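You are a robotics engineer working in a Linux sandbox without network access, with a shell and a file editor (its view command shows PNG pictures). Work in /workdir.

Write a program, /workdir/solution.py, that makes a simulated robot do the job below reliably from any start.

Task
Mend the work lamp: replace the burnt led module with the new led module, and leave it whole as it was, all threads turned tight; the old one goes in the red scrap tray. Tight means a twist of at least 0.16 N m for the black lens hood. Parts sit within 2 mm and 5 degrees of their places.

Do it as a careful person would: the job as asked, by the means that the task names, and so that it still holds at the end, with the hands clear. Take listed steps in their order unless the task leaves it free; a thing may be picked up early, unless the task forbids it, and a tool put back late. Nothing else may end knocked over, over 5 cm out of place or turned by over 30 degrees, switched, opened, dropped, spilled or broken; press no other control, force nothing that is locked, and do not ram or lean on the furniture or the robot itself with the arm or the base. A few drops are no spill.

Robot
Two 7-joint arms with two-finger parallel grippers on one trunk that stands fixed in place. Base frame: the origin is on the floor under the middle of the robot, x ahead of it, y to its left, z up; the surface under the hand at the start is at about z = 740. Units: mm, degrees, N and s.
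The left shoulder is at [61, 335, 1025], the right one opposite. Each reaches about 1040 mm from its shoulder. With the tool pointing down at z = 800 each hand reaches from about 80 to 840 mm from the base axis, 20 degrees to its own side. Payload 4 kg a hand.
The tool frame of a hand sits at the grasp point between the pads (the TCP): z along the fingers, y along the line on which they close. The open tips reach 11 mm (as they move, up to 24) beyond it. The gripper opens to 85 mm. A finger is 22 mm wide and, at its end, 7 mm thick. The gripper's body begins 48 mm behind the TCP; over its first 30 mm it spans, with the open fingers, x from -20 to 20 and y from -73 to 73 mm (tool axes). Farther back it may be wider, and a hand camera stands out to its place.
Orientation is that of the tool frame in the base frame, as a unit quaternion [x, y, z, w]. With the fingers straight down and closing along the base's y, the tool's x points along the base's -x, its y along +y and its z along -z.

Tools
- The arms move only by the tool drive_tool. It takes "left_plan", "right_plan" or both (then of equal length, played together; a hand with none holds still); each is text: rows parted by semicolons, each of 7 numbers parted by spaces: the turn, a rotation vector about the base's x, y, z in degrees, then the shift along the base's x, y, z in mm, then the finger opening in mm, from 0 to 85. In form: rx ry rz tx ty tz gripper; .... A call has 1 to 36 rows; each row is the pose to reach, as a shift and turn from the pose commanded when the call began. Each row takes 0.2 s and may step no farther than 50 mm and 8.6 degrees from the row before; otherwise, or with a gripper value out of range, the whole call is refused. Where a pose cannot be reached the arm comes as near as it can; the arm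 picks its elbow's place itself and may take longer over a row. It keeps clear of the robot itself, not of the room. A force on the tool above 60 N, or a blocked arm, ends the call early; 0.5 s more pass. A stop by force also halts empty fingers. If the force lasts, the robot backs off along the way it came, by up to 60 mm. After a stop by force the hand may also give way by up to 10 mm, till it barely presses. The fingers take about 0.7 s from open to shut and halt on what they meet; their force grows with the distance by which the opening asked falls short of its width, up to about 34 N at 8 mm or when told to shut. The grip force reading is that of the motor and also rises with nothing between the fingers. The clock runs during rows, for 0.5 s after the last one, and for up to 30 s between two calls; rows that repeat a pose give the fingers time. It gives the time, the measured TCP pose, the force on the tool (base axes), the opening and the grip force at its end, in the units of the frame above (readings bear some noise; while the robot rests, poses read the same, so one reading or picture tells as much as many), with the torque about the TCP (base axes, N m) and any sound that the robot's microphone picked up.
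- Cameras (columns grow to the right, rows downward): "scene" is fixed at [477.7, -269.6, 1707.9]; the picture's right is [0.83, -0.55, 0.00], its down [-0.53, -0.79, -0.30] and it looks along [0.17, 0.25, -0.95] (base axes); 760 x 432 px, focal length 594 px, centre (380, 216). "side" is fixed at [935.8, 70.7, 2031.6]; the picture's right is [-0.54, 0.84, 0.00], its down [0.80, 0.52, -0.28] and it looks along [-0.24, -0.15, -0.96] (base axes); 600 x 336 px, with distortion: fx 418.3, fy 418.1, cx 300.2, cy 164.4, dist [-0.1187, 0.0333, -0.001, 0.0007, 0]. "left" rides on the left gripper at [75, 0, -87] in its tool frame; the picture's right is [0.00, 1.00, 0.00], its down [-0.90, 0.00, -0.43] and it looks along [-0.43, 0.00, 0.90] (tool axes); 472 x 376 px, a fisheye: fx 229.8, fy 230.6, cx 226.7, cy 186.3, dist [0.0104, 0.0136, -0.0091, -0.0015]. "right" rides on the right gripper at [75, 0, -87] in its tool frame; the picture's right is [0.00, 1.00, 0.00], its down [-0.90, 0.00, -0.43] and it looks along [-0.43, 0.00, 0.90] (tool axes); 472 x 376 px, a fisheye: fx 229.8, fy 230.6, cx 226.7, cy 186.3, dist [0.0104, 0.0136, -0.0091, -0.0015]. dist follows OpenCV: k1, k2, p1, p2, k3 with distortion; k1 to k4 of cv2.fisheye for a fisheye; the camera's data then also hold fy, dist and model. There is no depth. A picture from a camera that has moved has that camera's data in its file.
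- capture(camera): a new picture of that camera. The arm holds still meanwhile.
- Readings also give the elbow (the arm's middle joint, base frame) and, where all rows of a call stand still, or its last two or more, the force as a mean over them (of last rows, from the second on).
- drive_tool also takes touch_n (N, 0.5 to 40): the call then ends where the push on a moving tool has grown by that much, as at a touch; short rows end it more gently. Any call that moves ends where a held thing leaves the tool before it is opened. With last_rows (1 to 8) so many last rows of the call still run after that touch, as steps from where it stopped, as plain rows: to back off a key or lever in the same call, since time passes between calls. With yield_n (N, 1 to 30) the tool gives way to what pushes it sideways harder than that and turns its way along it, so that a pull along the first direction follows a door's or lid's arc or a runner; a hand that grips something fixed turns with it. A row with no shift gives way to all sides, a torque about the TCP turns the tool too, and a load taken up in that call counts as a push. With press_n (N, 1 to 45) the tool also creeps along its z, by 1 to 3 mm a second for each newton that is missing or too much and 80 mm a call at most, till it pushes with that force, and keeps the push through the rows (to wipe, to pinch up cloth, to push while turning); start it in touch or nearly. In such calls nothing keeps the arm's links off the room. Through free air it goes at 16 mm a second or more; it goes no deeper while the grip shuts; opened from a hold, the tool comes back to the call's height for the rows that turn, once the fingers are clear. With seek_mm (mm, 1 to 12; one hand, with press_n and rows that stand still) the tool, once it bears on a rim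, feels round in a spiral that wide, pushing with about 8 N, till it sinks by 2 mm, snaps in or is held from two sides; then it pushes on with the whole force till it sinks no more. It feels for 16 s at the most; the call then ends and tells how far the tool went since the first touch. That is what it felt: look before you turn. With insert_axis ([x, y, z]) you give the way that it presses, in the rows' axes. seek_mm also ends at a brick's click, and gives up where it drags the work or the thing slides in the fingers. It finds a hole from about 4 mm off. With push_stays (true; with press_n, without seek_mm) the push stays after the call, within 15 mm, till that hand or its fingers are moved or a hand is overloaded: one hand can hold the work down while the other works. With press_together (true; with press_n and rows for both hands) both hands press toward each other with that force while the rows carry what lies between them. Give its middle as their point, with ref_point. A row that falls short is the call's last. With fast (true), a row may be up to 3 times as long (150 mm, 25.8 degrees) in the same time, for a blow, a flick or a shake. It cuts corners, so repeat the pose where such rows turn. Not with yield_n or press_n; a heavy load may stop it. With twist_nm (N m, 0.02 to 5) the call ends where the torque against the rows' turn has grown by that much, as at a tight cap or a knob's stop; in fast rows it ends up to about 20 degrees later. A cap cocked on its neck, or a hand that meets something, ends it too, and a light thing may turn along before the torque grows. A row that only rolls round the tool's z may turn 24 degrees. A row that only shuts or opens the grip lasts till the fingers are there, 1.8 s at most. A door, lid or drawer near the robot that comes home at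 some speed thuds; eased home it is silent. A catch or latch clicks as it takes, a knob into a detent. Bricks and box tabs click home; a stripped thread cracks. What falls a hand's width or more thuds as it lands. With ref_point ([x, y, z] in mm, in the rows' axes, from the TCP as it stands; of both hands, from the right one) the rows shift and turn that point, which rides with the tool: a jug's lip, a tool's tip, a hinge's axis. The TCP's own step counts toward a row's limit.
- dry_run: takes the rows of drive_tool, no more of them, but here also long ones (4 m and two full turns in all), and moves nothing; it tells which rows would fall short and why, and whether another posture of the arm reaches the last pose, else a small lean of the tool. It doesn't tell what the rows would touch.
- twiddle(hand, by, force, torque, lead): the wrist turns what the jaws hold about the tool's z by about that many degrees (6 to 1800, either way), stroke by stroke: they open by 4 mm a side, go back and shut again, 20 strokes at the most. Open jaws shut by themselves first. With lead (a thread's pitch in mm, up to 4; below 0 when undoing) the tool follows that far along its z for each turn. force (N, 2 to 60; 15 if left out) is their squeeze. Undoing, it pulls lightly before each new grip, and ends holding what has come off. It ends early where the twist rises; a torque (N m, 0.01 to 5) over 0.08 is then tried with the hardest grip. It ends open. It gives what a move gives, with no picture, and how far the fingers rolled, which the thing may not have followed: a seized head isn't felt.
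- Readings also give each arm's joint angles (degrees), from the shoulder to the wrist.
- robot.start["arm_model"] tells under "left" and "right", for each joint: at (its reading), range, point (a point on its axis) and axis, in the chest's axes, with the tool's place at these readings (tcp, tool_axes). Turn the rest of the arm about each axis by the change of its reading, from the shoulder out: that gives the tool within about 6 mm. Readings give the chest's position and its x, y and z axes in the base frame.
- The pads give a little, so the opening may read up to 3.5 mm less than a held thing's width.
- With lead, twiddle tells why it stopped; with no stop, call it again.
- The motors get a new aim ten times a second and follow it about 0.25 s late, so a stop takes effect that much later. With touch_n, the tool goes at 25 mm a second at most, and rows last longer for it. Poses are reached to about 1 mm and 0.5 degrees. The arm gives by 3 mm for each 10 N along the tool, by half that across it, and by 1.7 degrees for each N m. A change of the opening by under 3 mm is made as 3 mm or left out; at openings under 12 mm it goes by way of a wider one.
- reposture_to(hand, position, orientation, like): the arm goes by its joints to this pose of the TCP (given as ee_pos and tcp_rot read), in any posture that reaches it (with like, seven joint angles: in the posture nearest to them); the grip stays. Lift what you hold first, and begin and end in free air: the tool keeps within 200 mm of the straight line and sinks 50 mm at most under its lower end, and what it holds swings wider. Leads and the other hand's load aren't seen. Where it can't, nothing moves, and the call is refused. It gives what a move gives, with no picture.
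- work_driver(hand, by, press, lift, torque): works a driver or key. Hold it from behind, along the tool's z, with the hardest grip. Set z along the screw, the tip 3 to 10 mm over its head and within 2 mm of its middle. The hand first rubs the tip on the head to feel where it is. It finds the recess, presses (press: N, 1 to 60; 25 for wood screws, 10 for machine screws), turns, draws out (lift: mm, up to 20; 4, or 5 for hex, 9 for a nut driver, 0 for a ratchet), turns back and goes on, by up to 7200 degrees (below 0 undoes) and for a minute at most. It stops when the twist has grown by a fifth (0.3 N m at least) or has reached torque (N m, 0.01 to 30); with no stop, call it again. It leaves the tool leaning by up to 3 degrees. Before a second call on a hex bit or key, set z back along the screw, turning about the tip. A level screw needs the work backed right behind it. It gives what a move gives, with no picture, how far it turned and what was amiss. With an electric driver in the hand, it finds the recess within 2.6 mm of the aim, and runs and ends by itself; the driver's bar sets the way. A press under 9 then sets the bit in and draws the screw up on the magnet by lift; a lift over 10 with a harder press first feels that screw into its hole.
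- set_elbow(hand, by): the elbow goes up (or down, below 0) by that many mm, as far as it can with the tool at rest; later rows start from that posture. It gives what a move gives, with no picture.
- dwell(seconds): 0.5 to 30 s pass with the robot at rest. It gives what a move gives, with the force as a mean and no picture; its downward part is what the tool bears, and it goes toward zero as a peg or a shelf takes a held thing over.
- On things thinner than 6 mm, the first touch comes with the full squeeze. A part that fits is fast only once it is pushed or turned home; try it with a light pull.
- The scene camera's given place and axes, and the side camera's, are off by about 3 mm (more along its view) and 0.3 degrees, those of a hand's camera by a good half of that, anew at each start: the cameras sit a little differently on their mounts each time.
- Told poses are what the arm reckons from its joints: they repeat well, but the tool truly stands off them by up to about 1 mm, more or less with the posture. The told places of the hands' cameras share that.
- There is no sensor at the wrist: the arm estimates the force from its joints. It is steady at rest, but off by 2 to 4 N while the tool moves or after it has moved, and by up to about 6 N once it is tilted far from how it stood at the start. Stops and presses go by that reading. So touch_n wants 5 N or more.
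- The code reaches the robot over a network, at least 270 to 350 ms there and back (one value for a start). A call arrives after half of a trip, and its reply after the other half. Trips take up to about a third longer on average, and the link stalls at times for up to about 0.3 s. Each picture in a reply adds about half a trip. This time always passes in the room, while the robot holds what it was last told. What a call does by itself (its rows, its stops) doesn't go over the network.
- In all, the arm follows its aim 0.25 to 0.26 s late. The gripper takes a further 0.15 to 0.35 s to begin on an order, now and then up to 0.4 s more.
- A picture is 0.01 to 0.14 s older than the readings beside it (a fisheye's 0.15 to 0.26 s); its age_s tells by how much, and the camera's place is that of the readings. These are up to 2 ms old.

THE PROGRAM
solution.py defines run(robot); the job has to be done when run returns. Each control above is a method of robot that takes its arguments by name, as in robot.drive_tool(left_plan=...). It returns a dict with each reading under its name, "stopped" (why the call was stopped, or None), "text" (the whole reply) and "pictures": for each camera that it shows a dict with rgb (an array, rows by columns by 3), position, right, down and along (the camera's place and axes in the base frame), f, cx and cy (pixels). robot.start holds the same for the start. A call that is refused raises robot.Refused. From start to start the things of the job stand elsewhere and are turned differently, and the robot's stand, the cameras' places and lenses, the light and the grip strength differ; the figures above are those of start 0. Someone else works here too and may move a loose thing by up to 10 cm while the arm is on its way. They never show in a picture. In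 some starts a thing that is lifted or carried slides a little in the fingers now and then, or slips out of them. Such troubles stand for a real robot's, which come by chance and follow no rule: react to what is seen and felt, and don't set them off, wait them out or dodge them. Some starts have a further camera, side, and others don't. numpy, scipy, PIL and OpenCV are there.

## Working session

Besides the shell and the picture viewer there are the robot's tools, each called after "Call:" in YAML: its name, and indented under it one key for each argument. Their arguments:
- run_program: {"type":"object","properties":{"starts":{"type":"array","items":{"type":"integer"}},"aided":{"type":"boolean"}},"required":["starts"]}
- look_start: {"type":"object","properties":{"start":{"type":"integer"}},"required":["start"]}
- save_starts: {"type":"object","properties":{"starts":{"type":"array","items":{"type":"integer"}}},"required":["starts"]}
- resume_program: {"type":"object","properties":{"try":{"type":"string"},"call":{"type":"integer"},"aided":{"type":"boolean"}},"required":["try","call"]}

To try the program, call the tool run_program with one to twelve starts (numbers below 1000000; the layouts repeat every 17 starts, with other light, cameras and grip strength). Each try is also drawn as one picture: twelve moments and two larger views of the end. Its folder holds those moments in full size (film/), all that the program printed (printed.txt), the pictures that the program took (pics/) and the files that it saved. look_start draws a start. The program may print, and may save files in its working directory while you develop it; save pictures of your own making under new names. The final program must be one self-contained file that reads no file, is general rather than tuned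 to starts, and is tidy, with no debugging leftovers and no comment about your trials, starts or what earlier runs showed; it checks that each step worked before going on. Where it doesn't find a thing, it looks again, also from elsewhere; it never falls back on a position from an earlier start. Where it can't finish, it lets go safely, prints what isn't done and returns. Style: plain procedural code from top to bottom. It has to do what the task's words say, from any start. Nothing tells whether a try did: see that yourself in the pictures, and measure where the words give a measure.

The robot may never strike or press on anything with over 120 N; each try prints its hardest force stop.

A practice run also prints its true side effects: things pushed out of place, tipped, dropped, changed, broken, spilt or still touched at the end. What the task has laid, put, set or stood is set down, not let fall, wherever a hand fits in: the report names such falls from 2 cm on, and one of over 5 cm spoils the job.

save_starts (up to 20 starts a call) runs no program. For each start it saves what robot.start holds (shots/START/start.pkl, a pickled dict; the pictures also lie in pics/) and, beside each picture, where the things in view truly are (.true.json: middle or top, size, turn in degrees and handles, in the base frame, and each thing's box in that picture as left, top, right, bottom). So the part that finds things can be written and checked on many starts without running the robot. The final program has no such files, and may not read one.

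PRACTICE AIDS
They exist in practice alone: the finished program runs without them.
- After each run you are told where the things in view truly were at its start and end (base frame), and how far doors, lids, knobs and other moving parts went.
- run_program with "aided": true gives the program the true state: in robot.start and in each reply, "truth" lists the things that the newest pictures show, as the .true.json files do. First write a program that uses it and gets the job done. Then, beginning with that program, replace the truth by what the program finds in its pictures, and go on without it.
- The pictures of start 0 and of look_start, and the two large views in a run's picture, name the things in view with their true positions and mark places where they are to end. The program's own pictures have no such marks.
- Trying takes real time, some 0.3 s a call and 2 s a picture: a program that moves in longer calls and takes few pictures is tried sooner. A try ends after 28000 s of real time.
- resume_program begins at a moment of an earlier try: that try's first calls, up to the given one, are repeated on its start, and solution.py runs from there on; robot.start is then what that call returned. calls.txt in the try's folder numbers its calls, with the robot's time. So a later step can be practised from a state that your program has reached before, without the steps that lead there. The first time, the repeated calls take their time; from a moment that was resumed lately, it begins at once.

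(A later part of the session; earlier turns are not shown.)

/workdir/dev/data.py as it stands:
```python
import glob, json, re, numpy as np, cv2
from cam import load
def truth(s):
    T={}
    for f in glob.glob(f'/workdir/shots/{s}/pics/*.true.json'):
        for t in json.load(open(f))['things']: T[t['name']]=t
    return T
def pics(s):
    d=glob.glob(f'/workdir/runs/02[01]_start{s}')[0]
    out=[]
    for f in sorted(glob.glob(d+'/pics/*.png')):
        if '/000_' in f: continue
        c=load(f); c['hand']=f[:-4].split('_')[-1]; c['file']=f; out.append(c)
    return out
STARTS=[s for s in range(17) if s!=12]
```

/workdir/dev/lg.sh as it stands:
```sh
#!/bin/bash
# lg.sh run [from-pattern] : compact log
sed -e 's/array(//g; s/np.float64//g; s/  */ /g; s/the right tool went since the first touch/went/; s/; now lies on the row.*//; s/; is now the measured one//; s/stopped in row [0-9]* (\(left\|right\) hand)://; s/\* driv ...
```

```bash
cd /workdir && dev/lg.sh 044_start32 plug_in | head -90; tail -30 runs/044_start32/joints.txt
```

```text
 336.3 #134 plug_in_new_module
 346.5 #139 examine right lamp -> ([ 521.4, -80.5, -102.6]), 'true', ([522, -78, 765], -102, 0))
 346.5 #139 take_new_module
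 346.5 #139 lay_module_flat
 351.9 #143 examine right new module -> ([ 629.8, -340.9, 11.5]), 'true', ([631, -341, 750], 177, 90))
 351.9 #143 examine_lying right -> (True, [ 629.9, -341.4, 176.8]))
 351.9 #143 lay_module_ready
 351.9 #143 take_module right new module
 356.7 #147 confirm right new module -> ('true', ([631, -341, 750], 177, 90))
 361.8 #149 grasp right new module -> ([ 629.8, -341.2, 766.8]), 19.9, 32.6)
 363.2 #150 held right new module [ 2. -0.7 16.6 96.2 90. ] at [ 630. -342. 876.]
 366.3 #151 SLID right new module [ 1.1 0.2 16.2 174. 90. ] at [400. -9. 874.]
 367.8 #152 SLID right new module [ 1.1 -0.6 16.8 120. 90. ] at [400. -9. 780.]
 369.9 #153 SLID right new module [ 0.8 -0.3 16.6 94. 90. ] at [400. -8. 767.]
 369.9 #153 {'touch_n': 6} right [400.2 -8.3 766.6] F [1.3, -1.6, 0.5] w 19.9 [" TOUCH
 381.5 #159 examine left new module -> ([399.5, -9.9, -21. ]), 'true', ([401, -9, 750], -96, 90))
 381.5 #159 examine_lying left -> (True, [399.6, -10.2, 172.3]))
 391.9 #164 examine left new module -> ([399.9, -8.5, -4.4]), 'true', ([401, -9, 750], -96, 90))
 391.9 #164 examine_lying left -> (True, [399.8, -8.9, 171.7]))
 391.9 #164 calibrate left new module -> [-0.5 0.4 0. ]
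 400.3 #169 examine left new module -> ([399.6, -9.8, -0.3]), 'true', ([401, -9, 750], -96, 90))
 400.3 #169 examine_lying left -> (True, [399.6, -10.1, 174.2]))
 408.1 #174 confirm left new module -> ('true', ([401, -9, 750], -96, 90))
 412.8 #176 grasp left new module -> ([412.3, -11.8, 766.7]), 19.5, 31.6)
 412.8 #176 meeting_place -> [670. -52. 875.]
 414.4 #177 held left new module [-11.3 -0.2 16.8 88.8 91. ] at [411. -11. 876.]
 423.6 #182 fit_pins . 2 -> (1, [ -1.2, -4.8, 170. ]), 'true', (-9), 2)
 432.6 #186 grasp right new module -> ([670.5, -68.5, 912. ]), 19.9, 31.7)
 434.4 #187 insert_module
 436.2 #188 held right new module [-0. 0.7 24.9 1. 2. ] at [670. -68. 912.]
 451.2 #192 SLID right new module [-0.1 -0.8 25.2 9. 1. ] at [ 446. -147. 875.]
 452.3 #194 examine_socket right -> ([ 514.6, -112.9, 0. ]), 'true', [ 514.9, -111.3, 0. ]))
 452.3 #194 uppermost . [ 522. -79.7 -102.6] -> nothing
 452.3 #194 find_holes . [ 522. -79.7 -102.6] -> ([ 515.3, -111.1, -102.6]), [ 514.6, -112.9, 782. ]))
 452.3 #194 measure_pins [ 515.3 -111.1 -102.6]
 492.9 #217 SLID right new module [-0.3 0.9 25.1 10. 1. ] at [ 516. -111. 934.]
 508.4 #224 fit_pins . 6 -> (4, [-0.2, 0.2, 8.9]), 'true', (10), 1)
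 508.4 #224 push_pins_in [ 515.3 -111.1 -102.6] [-0.2 0.2 8.9] 22
 517.3 #231 {'touch_n': 5} right [ 515.8 -110.7 819.5] F [0.9, -1.7, 0.5] w 19.5 [" TOUCH
 517.3 #231 land [ 515.5 -111. 822. ] -> [0.29, 0.27, -2.5]
 519.9 #232 {'touch_n': 22} right [ 516. -110.5 819.5] F [0.8, -1.3, 2.2] w 19.5 [" TOUCH
 527.7 #239 {'touch_n': 5} right [ 515.6 -111.4 818.9] F [1.8, -0.2, 1.5] w 19.5 [" TOUCH
 527.7 #239 land [ 515. -111.5 819.5] -> [0.59, 0.07, -0.6]
 531.7 #240 SLID right new module [-0. 0.8 16. 8.6 0. ] at [ 514. -112. 807.]
 531.7 #240 {'touch_n': 22} right [ 513.6 -112.4 807. ] F [-0.1, 0.3, -1.6] w 19.5 [" TOUCH
 531.7 #240 !! TROUBLE the new module tips in the fingers
 531.7 #240 get_clear
 531.7 #240 set_down right
 543.4 #244 SHORT right [389.7 -17.9 875. ] [224. -60. 0.] miss 0 skew 15 [41.6, 26, -2, 144.9, -1.1, -36.4, 2]
 544.6 #245 SHORT right [389.7 -17.9 875. ] [224. -60. 0.] miss 2 skew 14 [32.3, 27.2, -14.2, 145, -9.4, -38.1, 11.5]
 545.9 #246 SHORT right [389.7 -17.9 875. ] [224. -60. 0.] miss 2 skew 14 [23.3, 29.5, -26, 145, -16.3, -40.6, 20]
 547.2 #247 SHORT right [389.7 -17.9 875. ] [224. -60. 0.] miss 2 skew 13 [13.1, 34, -40.6, 145.1, -25.9, -45.1, 32]
 548.5 #248 SHORT right [389.7 -17.9 875. ] [224. -60. 0.] miss 2 skew 13 [4.1, 41.2, -55.7, 144.8, -36.2, -51.7, 45.4]
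 548.5 #248 !! TROUBLE the right hand does not reach [390. -18. 875.]
 548.5 #248 get_clear
 548.5 #248 set_down right
 549.6 #249 SHORT right [377.9 -18.1 875. ] [225. -60. 0.] miss 13 skew 13 [4.1, 41.1, -55.7, 144.8, -36.2, -51.7, 45.4]
 550.6 #250 SHORT right [377.9 -18.1 875. ] [225. -60. 0.] miss 13 skew 13 [4.1, 41.1, -55.7, 144.8, -36.2, -51.7, 45.4]
 551.7 #251 SHORT right [377.9 -18.1 875. ] [225. -60. 0.] miss 13 skew 13 [4.1, 41.1, -55.7, 144.8, -36.2, -51.7, 45.4]
 552.8 #252 SHORT right [377.9 -18.1 875. ] [225. -60. 0.] miss 13 skew 13 [4.1, 41.1, -55.7, 144.8, -36.2, -51.7, 45.4]
 553.9 #253 SHORT right [377.9 -18.1 875. ] [225. -60. 0.] miss 13 skew 13 [4.1, 41.1, -55.7, 144.8, -36.2, -51.7, 45.4]
 553.9 #253 !! TROUBLE the right hand does not reach [378. -18. 875.]
 553.9 #253 get_clear
 553.9 #253 set_down right
 555.0 #254 SHORT right [377.9 -18.1 875. ] [225. -60. 0.] miss 13 skew 13 [4.1, 41.1, -55.7, 144.8, -36.2, -51.7, 45.4]
 556.1 #255 SHORT right [377.9 -18.1 875. ] [225. -60. 0.] miss 13 skew 13 [4.1, 41.1, -55.7, 144.8, -36.2, -51.7, 45.4]
 557.2 #256 SHORT right [377.9 -18.1 875. ] [225. -60. 0.] miss 13 skew 13 [4.1, 41.1, -55.7, 144.8, -36.2, -51.7, 45.4]
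 558.2 #257 SHORT right [377.9 -18.1 875. ] [225. -60. 0.] miss 13 skew 13 [4.1, 41.1, -55.7, 144.8, -36.2, -51.7, 45.4]
 559.3 #258 SHORT right [377.9 -18.1 875. ] [225. -60. 0.] miss 13 skew 13 [4.1, 41.1, -55.7, 144.8, -36.2, -51.7, 45.4]
 559.3 #258 !! TROUBLE the right hand does not reach [378. -18. 875.]
 559.3 #258 get_clear
 559.3 #258 set_down right
 560.4 #259 SHORT right [377.9 -18.1 875. ] [225. -60. 0.] miss 13 skew 13 [4.1, 41.1, -55.7, 144.8, -36.2, -51.7, 45.4]
 561.4 #260 SHORT right [377.9 -18.1 875. ] [225. -60. 0.] miss 13 skew 13 [4.1, 41.1, -55.7, 144.8, -36.2, -51.7, 45.4]
 562.5 #261 SHORT right [377.9 -18.1 875. ] [225. -60. 0.] miss 13 skew 13 [4.1, 41.1, -55.7, 144.8, -36.2, -51.7, 45.4]
 563.6 #262 SHORT right [377.9 -18.1 875. ] [225. -60. 0.] miss 13 skew 13 [4.1, 41.1, -55.7, 144.8, -36.2, -51.7, 45.4]
 564.6 #263 SHORT right [377.9 -18.1 875. ] [225. -60. 0.] miss 13 skew 13 [4.1, 41.1, -55.7, 144.8, -36.2, -51.7, 45.4]
 564.6 #263 !! TROUBLE the right hand does not reach [378. -18. 875.]
 564.6 #263 let_go
 564.6 #263 get_clear
 564.6 #263 set_down right
 565.7 #264 SHORT right [377.9 -18.1 875. ] [225. -60. 0.] miss 13 skew 13 [4.1, 41.1, -55.7, 144.8, -36.2, -51.7, 45.4]
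 566.8 #265 SHORT right [377.9 -18.1 875. ] [225. -60. 0.] miss 13 skew 13 [4.1, 41.1, -55.7, 144.8, -36.2, -51.7, 45.4]
 567.9 #266 SHORT right [377.9 -18.1 875. ] [225. -60. 0.] miss 13 skew 13 [4.1, 41.1, -55.7, 144.8, -36.2, -51.7, 45.4]
 568.9 #267 SHORT right [377.9 -18.1 875. ] [225. -60. 0.] miss 13 skew 13 [4.1, 41.1, -55.7, 144.8, -36.2, -51.7, 45.4]
 570.0 #268 SHORT right [377.9 -18.1 875. ] [225. -60. 0.] miss 13 skew 13 [4.1, 41.1, -55.7, 144.8, -36.2, -51.7, 45.4]
 570.0 #268 !! TROUBLE the right hand does not reach [378. -18. 875.]
 570.0 #268 get_clear
 570.0 #268 set_down right
 571.1 #269 SHORT right [377.9 -18.1 875. ] [225. -60. 0.] miss 13 skew 13 [4.1, 41.1, -55.7, 144.8, -36.2, -51.7, 45.4]
249 right [390. -17. 877.] [225. -60.   0.] [  4.  41. -56. 145. -36. -52.  45.] [ 333. -318. 1345.] w 19.5
250 right [390. -17. 877.] [225. -60.   0.] [  4.  41. -56. 145. -36. -52.  45.] [ 333. -318. 1345.] w 19.5
251 right [390. -17. 877.] [225. -60.   0.] [  4.  41. -56. 145. -36. -52.  45.] [ 333. -318. 1345.] w 19.5
252 right [390. -17. 877.] [225. -60.   0.] [  4.  41. -56. 145. -36. -52.  45.] [ 333. -318. 1345.] w 19.5
253 right [390. -17. 877.] [225. -60.   0.] [  4.  41. -56. 145. -36. -52.  45.] [ 333. -318. 1345.] w 19.5
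254 right [390. -17. 877.] [225. -60.   0.] [  4.  41. -56. 145. -36. -52.  45.] [ 333. -318. 1345.] w 19.5
255 right [390. -17. 877.] [225. -60.   0.] [  4.  41. -56. 145. -36. -52.  45.] [ 333. -318. 1345.] w 19.5
256 right [390. -17. 877.] [225. -60.   0.] [  4.  41. -56. 145. -36. -52.  45.] [ 333. -318. 1345.] w 19.5
257 right [390. -17. 877.] [225. -60.   0.] [  4.  41. -56. 145. -36. -52.  45.] [ 333. -318. 1345.] w 19.5
258 right [390. -17. 877.] [225. -60.   0.] [  4.  41. -56. 145. -36. -52.  45.] [ 333. -318. 1345.] w 19.5
259 right [390. -17. 877.] [225. -60.   0.] [  4.  41. -56. 145. -36. -52.  45.] [ 333. -318. 1345.] w 19.5
260 right [390. -17. 877.] [225. -60.   0.] [  4.  41. -56. 145. -36. -52.  45.] [ 333. -318. 1345.] w 19.5
261 right [390. -17. 877.] [225. -60.   0.] [  4.  41. -56. 145. -36. -52.  45.] [ 333. -318. 1345.] w 19.5
262 right [390. -17. 877.] [225. -60.   0.] [  4.  41. -56. 145. -36. -52.  45.] [ 333. -318. 1345.] w 19.5
263 right [390. -17. 877.] [225. -60.   0.] [  4.  41. -56. 145. -36. -52.  45.] [ 333. -318. 1345.] w 19.5
264 right [390. -17. 877.] [225. -60.   0.] [  4.  41. -56. 145. -36. -52.  45.] [ 333. -318. 1345.] w 19.5
265 right [390. -17. 877.] [225. -60.   0.] [  4.  41. -56. 145. -36. -52.  45.] [ 333. -318. 1345.] w 19.5
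266 right [390. -17. 877.] [225. -60.   0.] [  4.  41. -56. 145. -36. -52.  45.] [ 333. -318. 1345.] w 19.5
267 right [390. -17. 877.] [225. -60.   0.] [  4.  41. -56. 145. -36. -52.  45.] [ 333. -318. 1345.] w 19.5
268 right [390. -17. 877.] [225. -60.   0.] [  4.  41. -56. 145. -36. -52.  45.] [ 333. -318. 1345.] w 19.5
269 right [390. -17. 877.] [225. -60.   0.] [  4.  41. -56. 145. -36. -52.  45.] [ 333. -318. 1345.] w 19.5
270 right [390. -17. 877.] [225. -60.   0.] [  4.  41. -56. 145. -36. -52.  45.] [ 333. -318. 1345.] w 19.5
271 right [390. -17. 877.] [225. -60.   0.] [  4.  41. -56. 145. -36. -52.  45.] [ 333. -318. 1345.] w 19.5
272 right [390. -17. 877.] [225. -60.   0.] [  4.  41. -56. 145. -36. -52.  45.] [ 333. -318. 1345.] w 19.5
273 right [390. -17. 877.] [225. -60.   0.] [  4.  41. -56. 145. -36. -52.  45.] [ 333. -318. 1345.] w 19.5
274 right [390. -17. 877.] [225. -60.   0.] [  4.  41. -56. 145. -36. -52.  45.] [ 333. -318. 1345.] w 19.5
275 right [390. -17. 877.] [225. -60.   0.] [  4.  41. -56. 145. -36. -52.  45.] [ 333. -318. 1345.] w 19.5
276 right [390. -17. 877.] [225. -60.   0.] [  4.  41. -56. 145. -36. -52.  45.] [ 333. -318. 1345.] w 19.5
277 right [390. -17. 877.] [225. -60.   0.] [  4.  41. -56. 145. -36. -52.  45.] [ 333. -318. 1345.] w 19.5
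278 right [390. -17. 877.] [225. -60.   0.] [  4.  41. -56. 145. -36. -52.  45.] [ 333. -318. 1345.] w 19.5
```

```bash
cd /workdir && dev/lg.sh 044_start12 put_back_hood | head -60; ls runs/044_start12/pics | tail -70 | tr '\n' ' '
```

```text
 574.0 #263 put_back_hood
 574.0 #263 take_off_hood
 574.0 #263 hold_lamp
 577.5 #267 examine_socket right -> ([504.3, -32.8, 0. ]), 'true', [503.4, -33. , 0. ]))
 577.5 #267 uppermost . [504.6 1.2 -90.6] -> reflector
 577.5 #267 fetch hood
 582.4 #271 examine right hood -> ([ 424.8, -296.6, 0. ]), 'true', ([424, -296, 758], -1, 0))
 588.2 #275 confirm right hood -> ('true', ([424, -296, 758], -1, 0))
 593.8 #277 grasp right hood -> ([ 425.5, -296.4, 766.7]), 57.6, 30.8)
 595.4 #278 held right hood [ -1.2 -0.6 8.2 -118. 0. ] at [ 425. -296. 875.]
 597.4 #279 SLID right hood [-25.9 139.4 117.3 40.7 180. ] at [488. -87. 874.]
 597.4 #279 {} right [488.5 -86.6 874.5] F [0.1, 0.7, -0.1] w 3.5 ['heard: thud', ' the held thing left the tool']
 598.6 #280 SLID right hood [-23.3 189.4 117.1 40.7 180. ] at [505. -33. 875.]
 598.6 #280 !! TROUBLE the hood slipped out of the right hand
 598.6 #280 get_clear
 609.0 #285 recover hood
 614.3 #288 examine right lamp -> ([504.2, 1.5, -90.9]), 'true', ([504, 1, 765], -91, 0))
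 618.0 #292 examine_socket right -> ([503.9, -32.6, 0. ]), 'true', [503.4, -33. , 0. ]))
 618.0 #292 uppermost . [504.4 1.4 -90.9] -> reflector
 624.4 #299 search hood
 658.1 #315 !! TROUBLE the hood is nowhere to be seen
 658.1 #315 get_clear
 663.5 #317 recover hood
 668.7 #320 examine right lamp -> ([504.4, 1.5, -90.8]), 'true', ([504, 1, 765], -91, 0))
 672.5 #324 examine_socket right -> ([504.3, -33.2, 0. ]), 'true', [503.4, -33. , 0. ]))
 672.5 #324 uppermost . [504.8 0.8 -90.8] -> reflector
 679.0 #331 search hood
 715.6 #347 !! TROUBLE the hood is nowhere to be seen
 715.6 #347 get_clear
 721.8 #349 recover hood
 727.1 #352 examine right lamp -> ([504. , 0.6, -90.9]), 'true', ([504, 1, 765], -91, 0))
 731.4 #356 examine_socket right -> ([504.5, -33. , 0. ]), 'true', [503.4, -33. , 0. ]))
 731.4 #356 uppermost . [505.1 1. -90.9] -> reflector
 737.9 #363 search hood
 774.1 #379 !! TROUBLE the hood is nowhere to be seen
 774.1 #379 get_clear
 779.5 #381 recover hood
 785.5 #384 examine right lamp -> ([504.3, 1.5, -90.8]), 'true', ([504, 1, 765], -91, 0))
 790.0 #388 examine_socket right -> ([503.7, -32.5, 0. ]), 'true', [503.4, -33. , 0. ]))
 790.0 #388 uppermost . [504.2 1.5 -90.8] -> reflector
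 796.4 #395 search hood
 832.3 #411 !! TROUBLE the hood is nowhere to be seen
 832.3 #411 let_go
 832.3 #411 get_clear
 837.7 #413 END {'lamp': ([504, 1, 765], -91, 0), 'tray': ([624, 236, 754], -115, 0), 'hood': ([376, -174, 758], -175, 180), 'reflector': ([503, -33, 797], -81, 0), 'new module': ([504, -33, 788], 89, 0), 'old module': ([629, 246,
364_right.json 364_right.png 368_right.json 368_right.png 371_right.json 371_right.png 373_right.json 373_right.png 375_right.json 375_right.png 377_right.json 377_right.png 379_right.json 379_right.png 381_left.json 381_left.png 383_left.json 383_left.png 386_left.json 386_left.png 388_left.json 388_left.png 393_right.json 393_right.png 397_right.json 397_right.png 401_right.json 401_right.png 404_right.json 404_right.png 406_right.json 406_right.png 408_right.json 408_right.png 411_right.json 411_right.png 413_right.json 413_right.png 415_left.json 415_left.png 417_left.json 417_left.png 419_left.json 419_left.png 421_left.json 421_left.png 426_right.json 426_right.png 430_right.json 430_right.png 435_right.json 435_right.png 438_right.json 438_right.png 440_right.json 440_right.png 442_right.json 442_right.png 444_right.json 444_right.png 446_right.json 446_right.png 448_left.json 448_left.png 450_left.json 450_left.png 452_left.json 452_left.png 454_left.json 454_left.png 
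```

```bash
cd /workdir && cat dev/off.py dev/inj.py; ls runs/044_start12/pics | grep png | tr '\n' ' ' | cut -c1-1500; sed -n 275,300p runs/044_start12/calls.txt | cut -c1-150
```

```text
import sys, numpy as np, cv2, glob
sys.path.insert(0,'/workdir/dev')
from data import *
for f in sorted(glob.glob('/workdir/src/[a-e]_*.py')): exec(compile(open(f).read(),f,'exec'))
np.set_printoptions(precision=2,suppress=True,linewidth=200)
CA=np.array([[0,1,0],[-0.903,0,-0.430],[-0.430,0,0.903]])
def reset():
    S.bare=np.ones(AREA.shape[:2],bool)
    S.table_colour={}; S.mount_error={'left':np.zeros(3),'right':np.zeros(3)}; S.reply={}
def dev(c):
    h=c.get('hand') or 'right'
    R=Rotation.from_matrix(np.array([c['right'],c['down'],c['along']]).T@CA)
    S.reply[h+'_tcp_rot']=R.as_quat(); S.reply[h+'_ee_pos']=c['position']-R.apply([75,0,-87.4])
    S.reply[h+'_gripper_width']=c.get('w',85)
    return develop(h,c)
def gray(x,lo=0,hi=1): return cv2.cvtColor(np.clip((x-lo)/(hi-lo)*255,0,255).astype(np.uint8),cv2.COLOR_GRAY2BGR)
def col(v,P): return np.clip(np.dstack([sample(v,v.rgb[...,k],P) for k in (2,1,0)])*150,0,255).astype(np.uint8)
def tile(ims,cols):
    ims=list(ims)
    while len(ims)%cols: ims.append(ims[0]*0)
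    return np.vstack([np.hstack(ims[i:i+cols]) for i in range(0,len(ims),cols)])
def runpics(run):
    """call number -> picture"""
    d=glob.glob(f'/workdir/runs/{run}*')[0]
    files=[f for f in sorted(glob.glob(d+'/pics/*.png'),key=lambda f:int(f.split('/')[-1].split('_')[0])) if '/000_' not in f]
    calls=[int(l.split()[0]) for l in open(d+'/calls.txt') if 'capture' in l]
    calls=calls[len(calls)-len(files):]
    out={}; W={}
    import os
    if os.path.exists(d+'/joints.txt'): W=[(int(l.split()[0]),l.split()[1],float(l.split()[-1])) for l in open(d+'/joints.txt')]
    for n,f in zip(calls,files):
        c=load(f); c['hand']=f[:-4].split('_')[-1]; c['file']=f; out[n]=c; c['w']=([85]+[w for k,h,w in W if k<n and h==c['hand']])[-1]
    return out
def views(run):
    reset(); return {n:dev(c) for n,c in runpics(run).items()}

# ================= dev: make things slip, to practise recovery
_I = SimpleNamespace(armed=None, done=set(), rng=None, step=None)
_P = {'lamp': 0.7, 'hood': 0.7, 'reflector': 0.0, 'old module': 0.9, 'new module': 0.6}
_carry, _drive2, _persist = carry, drive, persist
def persist(step):
    _I.step = step.__name__; return _persist(step)
def carry(hand, name):
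    _carry(hand, name)
    if _I.rng is None: _I.rng = np.random.default_rng(int(abs(np.sum(S.robot.start['pictures']['scene']['position']))*1000) + _SEED)
    key = (_I.step, name, hand)
    _I.armed = None
    if key not in _I.done:
        _I.done.add(key)
        if _I.rng.random() < _P[name]: _I.armed = (hand, tcp(hand), _I.rng.uniform(10, 70))
def drive(hand, p, angles=None, step=40.0, **o):
    if _I.armed and _I.armed[0] == hand and S.load[hand]:
        _, p0, d = _I.armed; a = S.aim[hand][0]
        if np.linalg.norm(p - p0) > d:
            s = next(s for s in np.linspace(0, 1, 200) if np.linalg.norm(a + (p - a)*s - p0) >= d)
            a1 = S.angles[hand] if angles is None else np.append(angles, [0., 0.])[:3]
            _I.armed = None
            _drive2(hand, a + (p - a)*s, S.angles[hand] + (a1 - S.angles[hand])*s, step)
            was, name = S.opening[hand], S.load[hand]
            S.opening[hand] = width(hand) + 5; stand(hand, 3); S.opening[hand] = was; stand(hand, 3)
            _log('SLIP made', hand, name, 'after %.0f' % d, tcp(hand).round(), 'now', _tr(name), 'lens', _tr('lens'))
            check_load(hand)
    return _drive2(hand, p, angles, step, **o)
_SEED = 0
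000_left.png 000_right.png 000_scene.png 000_side.png 004_right.png 006_left.png 009_left.png 013_right.png 017_right.png 021_right.png 027_right.png 032_right.png 038_left.png 046_right.png 050_right.png 074_right.png 090_right.png 116_left.png 121_left.png 130_left.png 136_right.png 141_right.png 145_right.png 160_left.png 166_left.png 170_left.png 174_left.png 186_left.png 202_right.png 211_left.png 217_left.png 223_left.png 229_left.png 248_right.png 258_right.png 263_right.png 268_left.png 273_right.png 277_right.png 282_right.png 286_right.png 300_right.png 304_right.png 308_right.png 312_right.png 326_right.png 330_right.png 334_right.png 337_right.png 339_right.png 341_right.png 344_right.png 346_right.png 348_left.png 350_left.png 352_left.png 354_left.png 359_right.png 364_right.png 368_right.png 371_right.png 373_right.png 375_right.png 377_right.png 379_right.png 381_left.png 383_left.png 386_left.png 388_left.png 393_right.png 397_right.png 401_right.png 404_right.png 406_right.png 408_right.png 411_right.png 413_right.png 415_left.png 417_left.png 419_left.png 421_left.png 426_right.png 430_right.png 435_right.png 438_right.png 440_right.png 442_right.png 444_right.png 446_right.png 448_left.png 450_left.png 452_left.png 454_left.png 
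275 588.5 s capture
276 591.7 s drive_tool
277 593.8 s drive_tool
278 595.4 s drive_tool
279 597.4 s drive_tool
280 598.6 s drive_tool
281 599.7 s drive_tool
282 601.3 s drive_tool
283 603.4 s drive_tool
284 606.2 s drive_tool
285 609.0 s drive_tool
286 613.3 s drive_tool
287 614.3 s drive_tool
288 614.6 s capture
289 615.8 s drive_tool
290 616.8 s drive_tool
291 618.0 s drive_tool
292 618.3 s capture
293 619.5 s drive_tool
294 620.6 s drive_tool
295 621.7 s drive_tool
296 622.0 s capture
297 623.2 s drive_tool
298 624.4 s drive_tool
299 624.8 s capture
300 629.2 s drive_tool
```

```bash
cd /workdir && python -c "
import cv2,numpy as np
ims=[cv2.imread('runs/044_start12/pics/%s_right.png'%n) for n in ('282','334','339','341')]
ims=[cv2.resize(i,None,fx=1.4,fy=1.4) for i in ims]
cv2.imwrite('/tmp/a.png',np.vstack([np.hstack(ims[:2]),np.hstack(ims[2:])]))
"; ls runs/037_start8/pics | grep png | tr '\n' ' '; echo; ls runs/033_start4/pics | grep png | tr '\n' ' '; cat shots/0/pics/*scene*.true.json | head -c 3000
```

```text
000_left.png 000_right.png 000_scene.png 000_side.png 002_right.png 005_left.png 007_left.png 011_right.png 015_right.png 020_right.png 025_right.png 030_right.png 037_left.png 043_right.png 048_right.png 076_right.png 081_right.png 085_right.png 089_right.png 096_left.png 102_right.png 106_right.png 127_right.png 148_right.png 152_right.png 156_right.png 159_right.png 161_right.png 164_right.png 167_right.png 171_right.png 175_right.png 181_right.png 185_right.png 189_right.png 193_right.png 212_right.png 216_right.png 221_left.png 227_right.png 231_right.png 261_right.png 265_right.png 271_left.png 276_right.png 280_right.png 284_right.png 303_right.png 307_right.png 310_right.png 314_right.png 318_right.png 322_right.png 327_right.png 332_right.png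 337_right.png 341_right.png 346_right.png 350_right.png 
000_left.png 000_right.png 000_scene.png 000_side.png 004_right.png 006_left.png 009_left.png 013_right.png 017_right.png 021_right.png 026_right.png 031_right.png 036_right.png 054_right.png 058_right.png 065_left.png 072_right.png 076_right.png 105_right.png 125_right.png 147_left.png 153_left.png 161_right.png 166_right.png 171_left.png 176_left.png 182_left.png 187_left.png 191_left.png 215_left.png 217_left.png 223_left.png 226_left.png 234_right.png 255_right.png 259_right.png 265_left.png 270_right.png 274_right.png 278_right.png 283_right.png 319_right.png 328_right.png 332_right.png 338_left.png 346_right.png 350_right.png 359_right.png 363_right.png 368_left.png 373_right.png 377_right.png 386_right.png 390_right.png 395_left.png 401_right.png 405_right.png {"time_s": 0.0, "things": [{"name": "yellow lamp body", "centre": [729.0, -153.0, 765.0], "size": [134.0, 58.0, 50.0], "yaw": -62.0, "tilt": 0, "foot_top_z": [740.0, 790.0], "box": [424, 217, 516, 289]}, {"name": "reflector", "centre": [745.0, -183.0, 797.0], "size": [44.0, 44.0, 30.0], "yaw": -62.0, "tilt": 0, "foot_top_z": [782.0, 812.0], "box": [482, 242, 507, 266]}, {"name": "lens", "centre": [745.0, -183.0, 818.0], "size": [44.0, 44.0, 25.0], "yaw": -62.0, "tilt": 0, "foot_top_z": [806.0, 831.0], "box": [482, 241, 508, 266]}, {"name": "new led module", "centre": [588.0, -144.0, 750.0], "size": [20.0, 20.0, 25.0], "yaw": -157.0, "tilt": 90, "foot_top_z": [740.0, 760.0], "box": [386, 290, 402, 305]}, {"name": "black lens hood", "centre": [745.0, -183.0, 801.0], "size": [58.0, 58.0, 37.0], "yaw": -62.0, "tilt": 0, "foot_top_z": [782.0, 819.0], "box": [472, 236, 513, 277]}, {"name": "burnt led module", "centre": [745.0, -183.0, 788.0], "size": [20.0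, 20.0, 25.0], "yaw": -62.0, "tilt": 0, "foot_top_z": [776.0, 801.0], "box": [485, 251, 498, 263]}, {"name": "scrap tray", "top": [598.0, 127.0, 744.0], "size": [108.0, 78.0], "yaw": -103.0}, {"name": "red scrap tray", "centre": [598.0, 127.0, 754.0], "size": [120.0, 90.0, 28.0], "yaw": -103.0, "tilt": 0, "foot_top_z": [740.0, 768.0], "box": [277, 124, 347, 201]}]}
```

View /tmp/a.png

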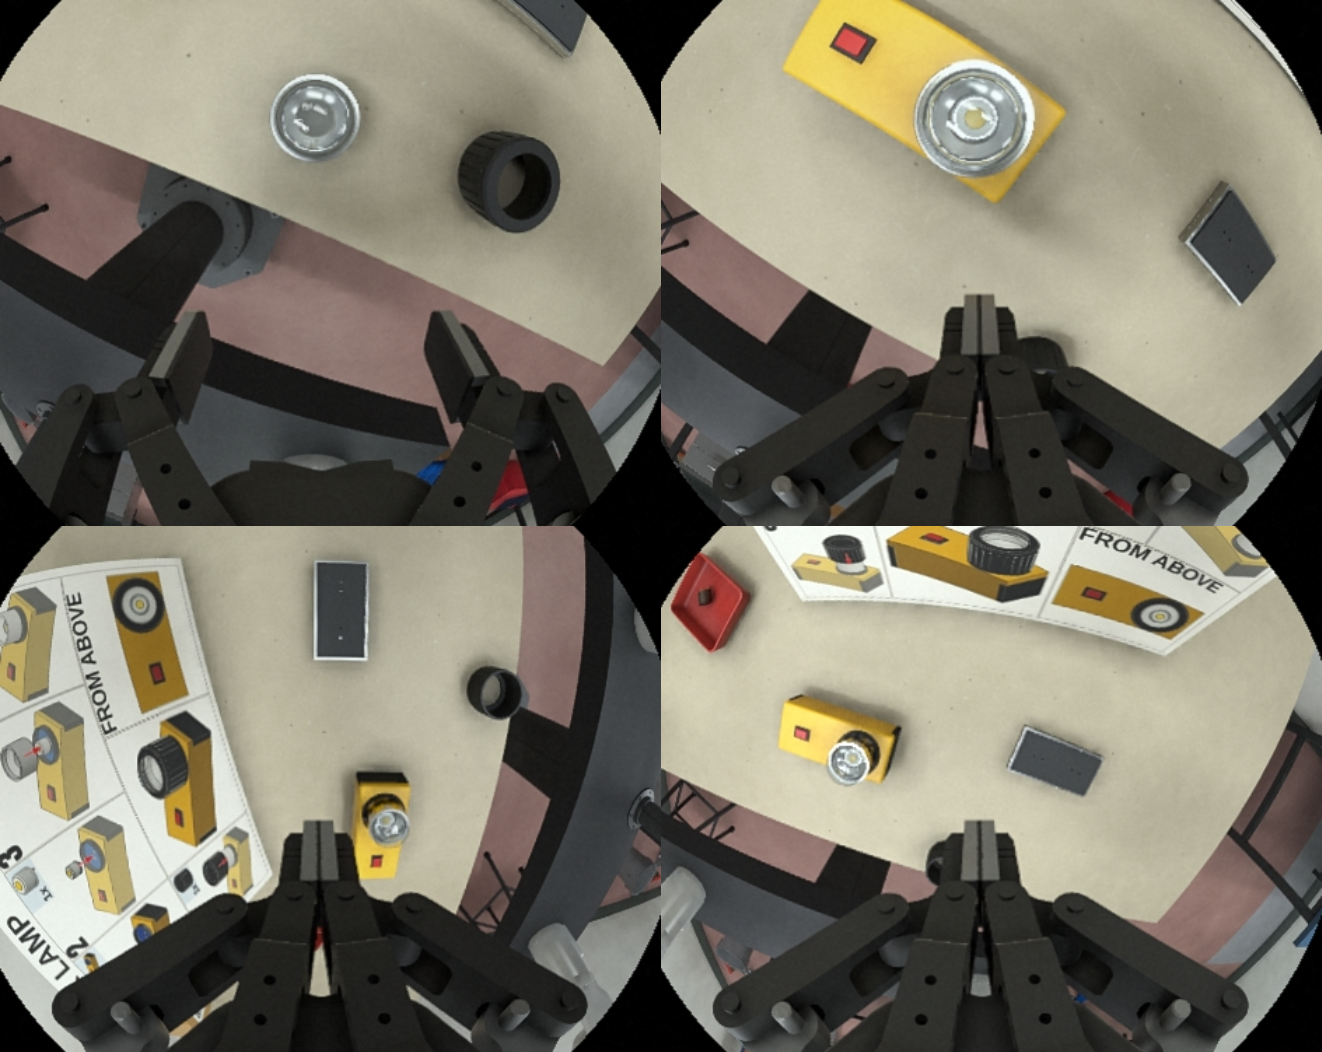

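```bash
cd /workdir && python -c "
import cv2,numpy as np
ims=[cv2.imread('runs/037_start8/pics/%s_right.png'%n) for n in ('156','159','161','164','167','171')]
ims=[cv2.resize(i[:300],None,fx=1.3,fy=1.3) for i in ims]
cv2.imwrite('/tmp/a.png',np.vstack([np.hstack(ims[:2]),np.hstack(ims[2:4]),np.hstack(ims[4:])]))
"; dev/lg.sh 037_start8 take_off_refl | head -40; dev/lg.sh 033_start4 put_back_refl | head -30
```

```text
 308.5 #102 take_off_reflector
 308.5 #102 hold_lamp
 313.5 #105 examine_socket right -> ([ 558.1, -158.4, 0. ]), 'true', [ 557.1, -158.5, 0. ]))
 313.5 #105 uppermost . [ 567.9 -125.9 -106.8] -> reflector
 326.5 #112 grasp right reflector -> ([ 558.1, -158.7, 818.5]), 44.1, 20.8)
 326.5 #112 set_down right
 327.8 #113 held right reflector [ -0.3 -0.2 21.6 122.4 0. ] at [ 558. -158. 876.]
 330.9 #115 SLID right reflector [ 50.9 36.7 113.7 12.4 90. ] at [ 552. -179. 876.]
 332.7 #116 SLIP made right reflector after 60 [ 552. -179. 876.] now ([557, -242, 762], 142, 90) lens ([491, -264, 752], 117, 175)
 332.7 #116 !! TROUBLE the reflector slipped out of the right hand
 332.7 #116 get_clear
 344.8 #121 recover reflector
 349.4 #124 examine right lamp -> ([ 567.6, -126.1, -107. ]), 'true', ([568, -126, 765], -107, 0))
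 354.2 #128 examine_socket right -> ([ 557.3, -158. , 0. ]), 'true', [ 558.1, -158.5, 0. ]))
 354.2 #128 uppermost . [ 567.2 -125.5 -107. ] -> old module
 361.5 #135 search reflector
 381.9 #150 !! TROUBLE the reflector does not show clearly
 381.9 #150 get_clear
 387.2 #152 take_off_reflector
 387.2 #152 scrap_old_module
 392.3 #155 examine_socket right -> ([ 557.9, -158. , 0. ]), 'true', [ 558.1, -158.5, 0. ]))
 392.3 #155 uppermost . [ 567.8 -125.5 -107. ] -> old module
 392.3 #155 pull_old_module
 392.3 #155 hold_lamp
 397.1 #159 examine right lamp -> ([ 567.5, -126.3, -107. ]), 'true', ([568, -126, 765], -107, 0))
 397.1 #159 calibrate right lamp -> [-1.2 -0. 0. ]
 397.1 #159 shift_lamp [ 543.5 -90.3 -107. ]
 401.1 #163 examine right lamp -> ([ 567.4, -126.3, -107. ]), 'true', ([568, -126, 765], -107, 0))
 407.6 #167 confirm right lamp -> ('true', ([568, -126, 765], -107, 0))
 416.5 #170 grasp right lamp -> ([ 572. , -111.8, 779.1]), 58.1, 36.2)
 417.5 #171 held right lamp [-15.3 0.4 14.2 0. 0. ] at [ 572. -111. 783.]
 420.6 #173 SLID right lamp [-14.9 0.2 19.8 0. 0. ] at [561. -95. 785.]
 422.4 #174 SLIP made right lamp after 21 [562. -95. 785.] now ([558, -109, 765], -107, 0) lens ([491, -264, 752], 117, 175)
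 427.0 #178 {'touch_n': 6} right [548.1 -75.8 784.6] F [0.4, -1.1, 2.1] w 58.1 [" TOUCH
 435.7 #184 examine right lamp -> ([ 543.6, -89.2, -106.6]), 'true', ([544, -89, 765], -107, 0))
 435.7 #184 calibrate right lamp -> [-1.2 -0. 0. ]
 440.4 #188 examine_socket right -> ([ 534.1, -121.4, 0. ]), 'true', [ 534.1, -121.5, 0. ]))
 451.7 #193 confirm left lamp 10 -> ('true', ([544, -89, 765], -107, 0))
 458.7 #195 grasp left lamp -> ([557.9, -42.3, 764.9]), 58.1, 35.6)
 464.2 #198 examine right lamp -> ([ 543.3, -88.4, -106.5]), 'true', ([544, -88, 765], -106, 0))
 494.3 #218 put_back_reflector
 494.3 #218 take_off_reflector
 494.3 #218 hold_lamp
 496.8 #221 examine right lamp -> ([609.9, -69.9, -72.9]), 'true', ([611, -70, 765], -73, 0))
 496.8 #221 calibrate right lamp -> [-2.7 0.5 0. ]
 496.8 #221 calibrate right lamp -> [-2.7 0.5 0. ]
 500.4 #225 examine_socket right -> ([ 620. , -103.1, 0. ]), 'true', [ 620.9, -102.5, 0. ]))
 510.4 #230 confirm left lamp 10 -> ('true', ([611, -70, 765], -73, 0))
 516.5 #232 grasp left lamp -> ([596.4, -24.9, 764.2]), 58.1, 32.5)
 521.7 #235 examine right lamp -> ([608.8, -70.6, -72.7]), 'true', ([610, -70, 765], -73, 0))
 525.2 #239 examine_socket right -> ([ 617.7, -102.8, 0. ]), 'true', [ 619.9, -102.5, 0. ]))
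 525.2 #239 uppermost . [607.6 -70.3 -72.7] -> new module
 525.2 #239 fetch reflector
 530.0 #243 examine right reflector -> ([ 484.5, -298.4, 0. ]), 'true', ([486, -298, 755], -73, 0))
 535.5 #247 confirm right reflector -> ('true', ([486, -298, 755], -73, 0))
 542.5 #250 grasp right reflector -> ([ 485.5, -298.6, 776.2]), 43.6, 19)
 544.1 #251 held right reflector [ 0.2 0.4 21.7 172.1 0. ] at [ 484. -299. 876.]
 554.9 #258 {'touch_n': 7.0} right [ 617.8 -102.9 839.7] F [-0.4, -0.7, 0.3] w 43.6 [" TOUCH
 566.9 #259 SLID right reflector [ 2.2 0.4 20.4 167.5 19. ] at [ 614. -102. 833.]
 566.9 #259 {'press_n': 8, 'seek_mm': 3} right [ 613.6 -102. 833.4] F [0.7, -0.6, 0.5] w 43.2 ['went: [-5.2, 0.7, -6.3]', ' it sank and bears again, or is held from two sides']
 575.7 #266 {'touch_n': 7.0} right [ 617.5 -102.8 832.9] F [0.4, -0.4, 0.8] w 43.2 [" TOUCH
 593.1 #267 SLID right reflector [ 1.5 0.6 14.9 166.4 33. ] at [ 618. -102. 827.]
 593.1 #267 {'press_n': 8, 'seek_mm': 3} right [ 618.3 -102.5 826.9] F [-1.7, -0.2, 6.8] w 43.2 ['went: [0.4, 0, -5.8]']
 594.4 #268 SHORT right [ 618.3 -102.5 875. ] [133.8 -0.1 -0.4] miss 5 skew 1 [24.4, 47.9, 5.1, 65.9, -4.1, 66.2, -66.4]
 598.5 #272 SLID right reflector [ 2. 0.3 16.3 164.4 37. ] at [ 618. -103. 851.]
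 602.0 #274 {'touch_n': 7.0} right [ 617.2 -101.7 827. ] F [-1.4, 2, 1.1] w 43.2 [" TOUCH
 619.5 #275 SLID right reflector [ -0. 0.5 11.5 160.4 48. ] at [618. -98. 820.]
 619.5 #275 {'press_n': 8, 'seek_mm': 3} right [618.3 -97.7 819.5] F [-2.1, 3.9, 8.2] w 43.2 ['went: [0.9, 3.8, -7.1]']
 622.6 #277 SHORT right [618.3 -97.7 875. ] [132.7 -0.1 -0.3] miss 5 skew 1 [25.1, 48, 6, 65.7, -4.9, 66.2, -67.4]
 623.6 #278 put_back_hood
```

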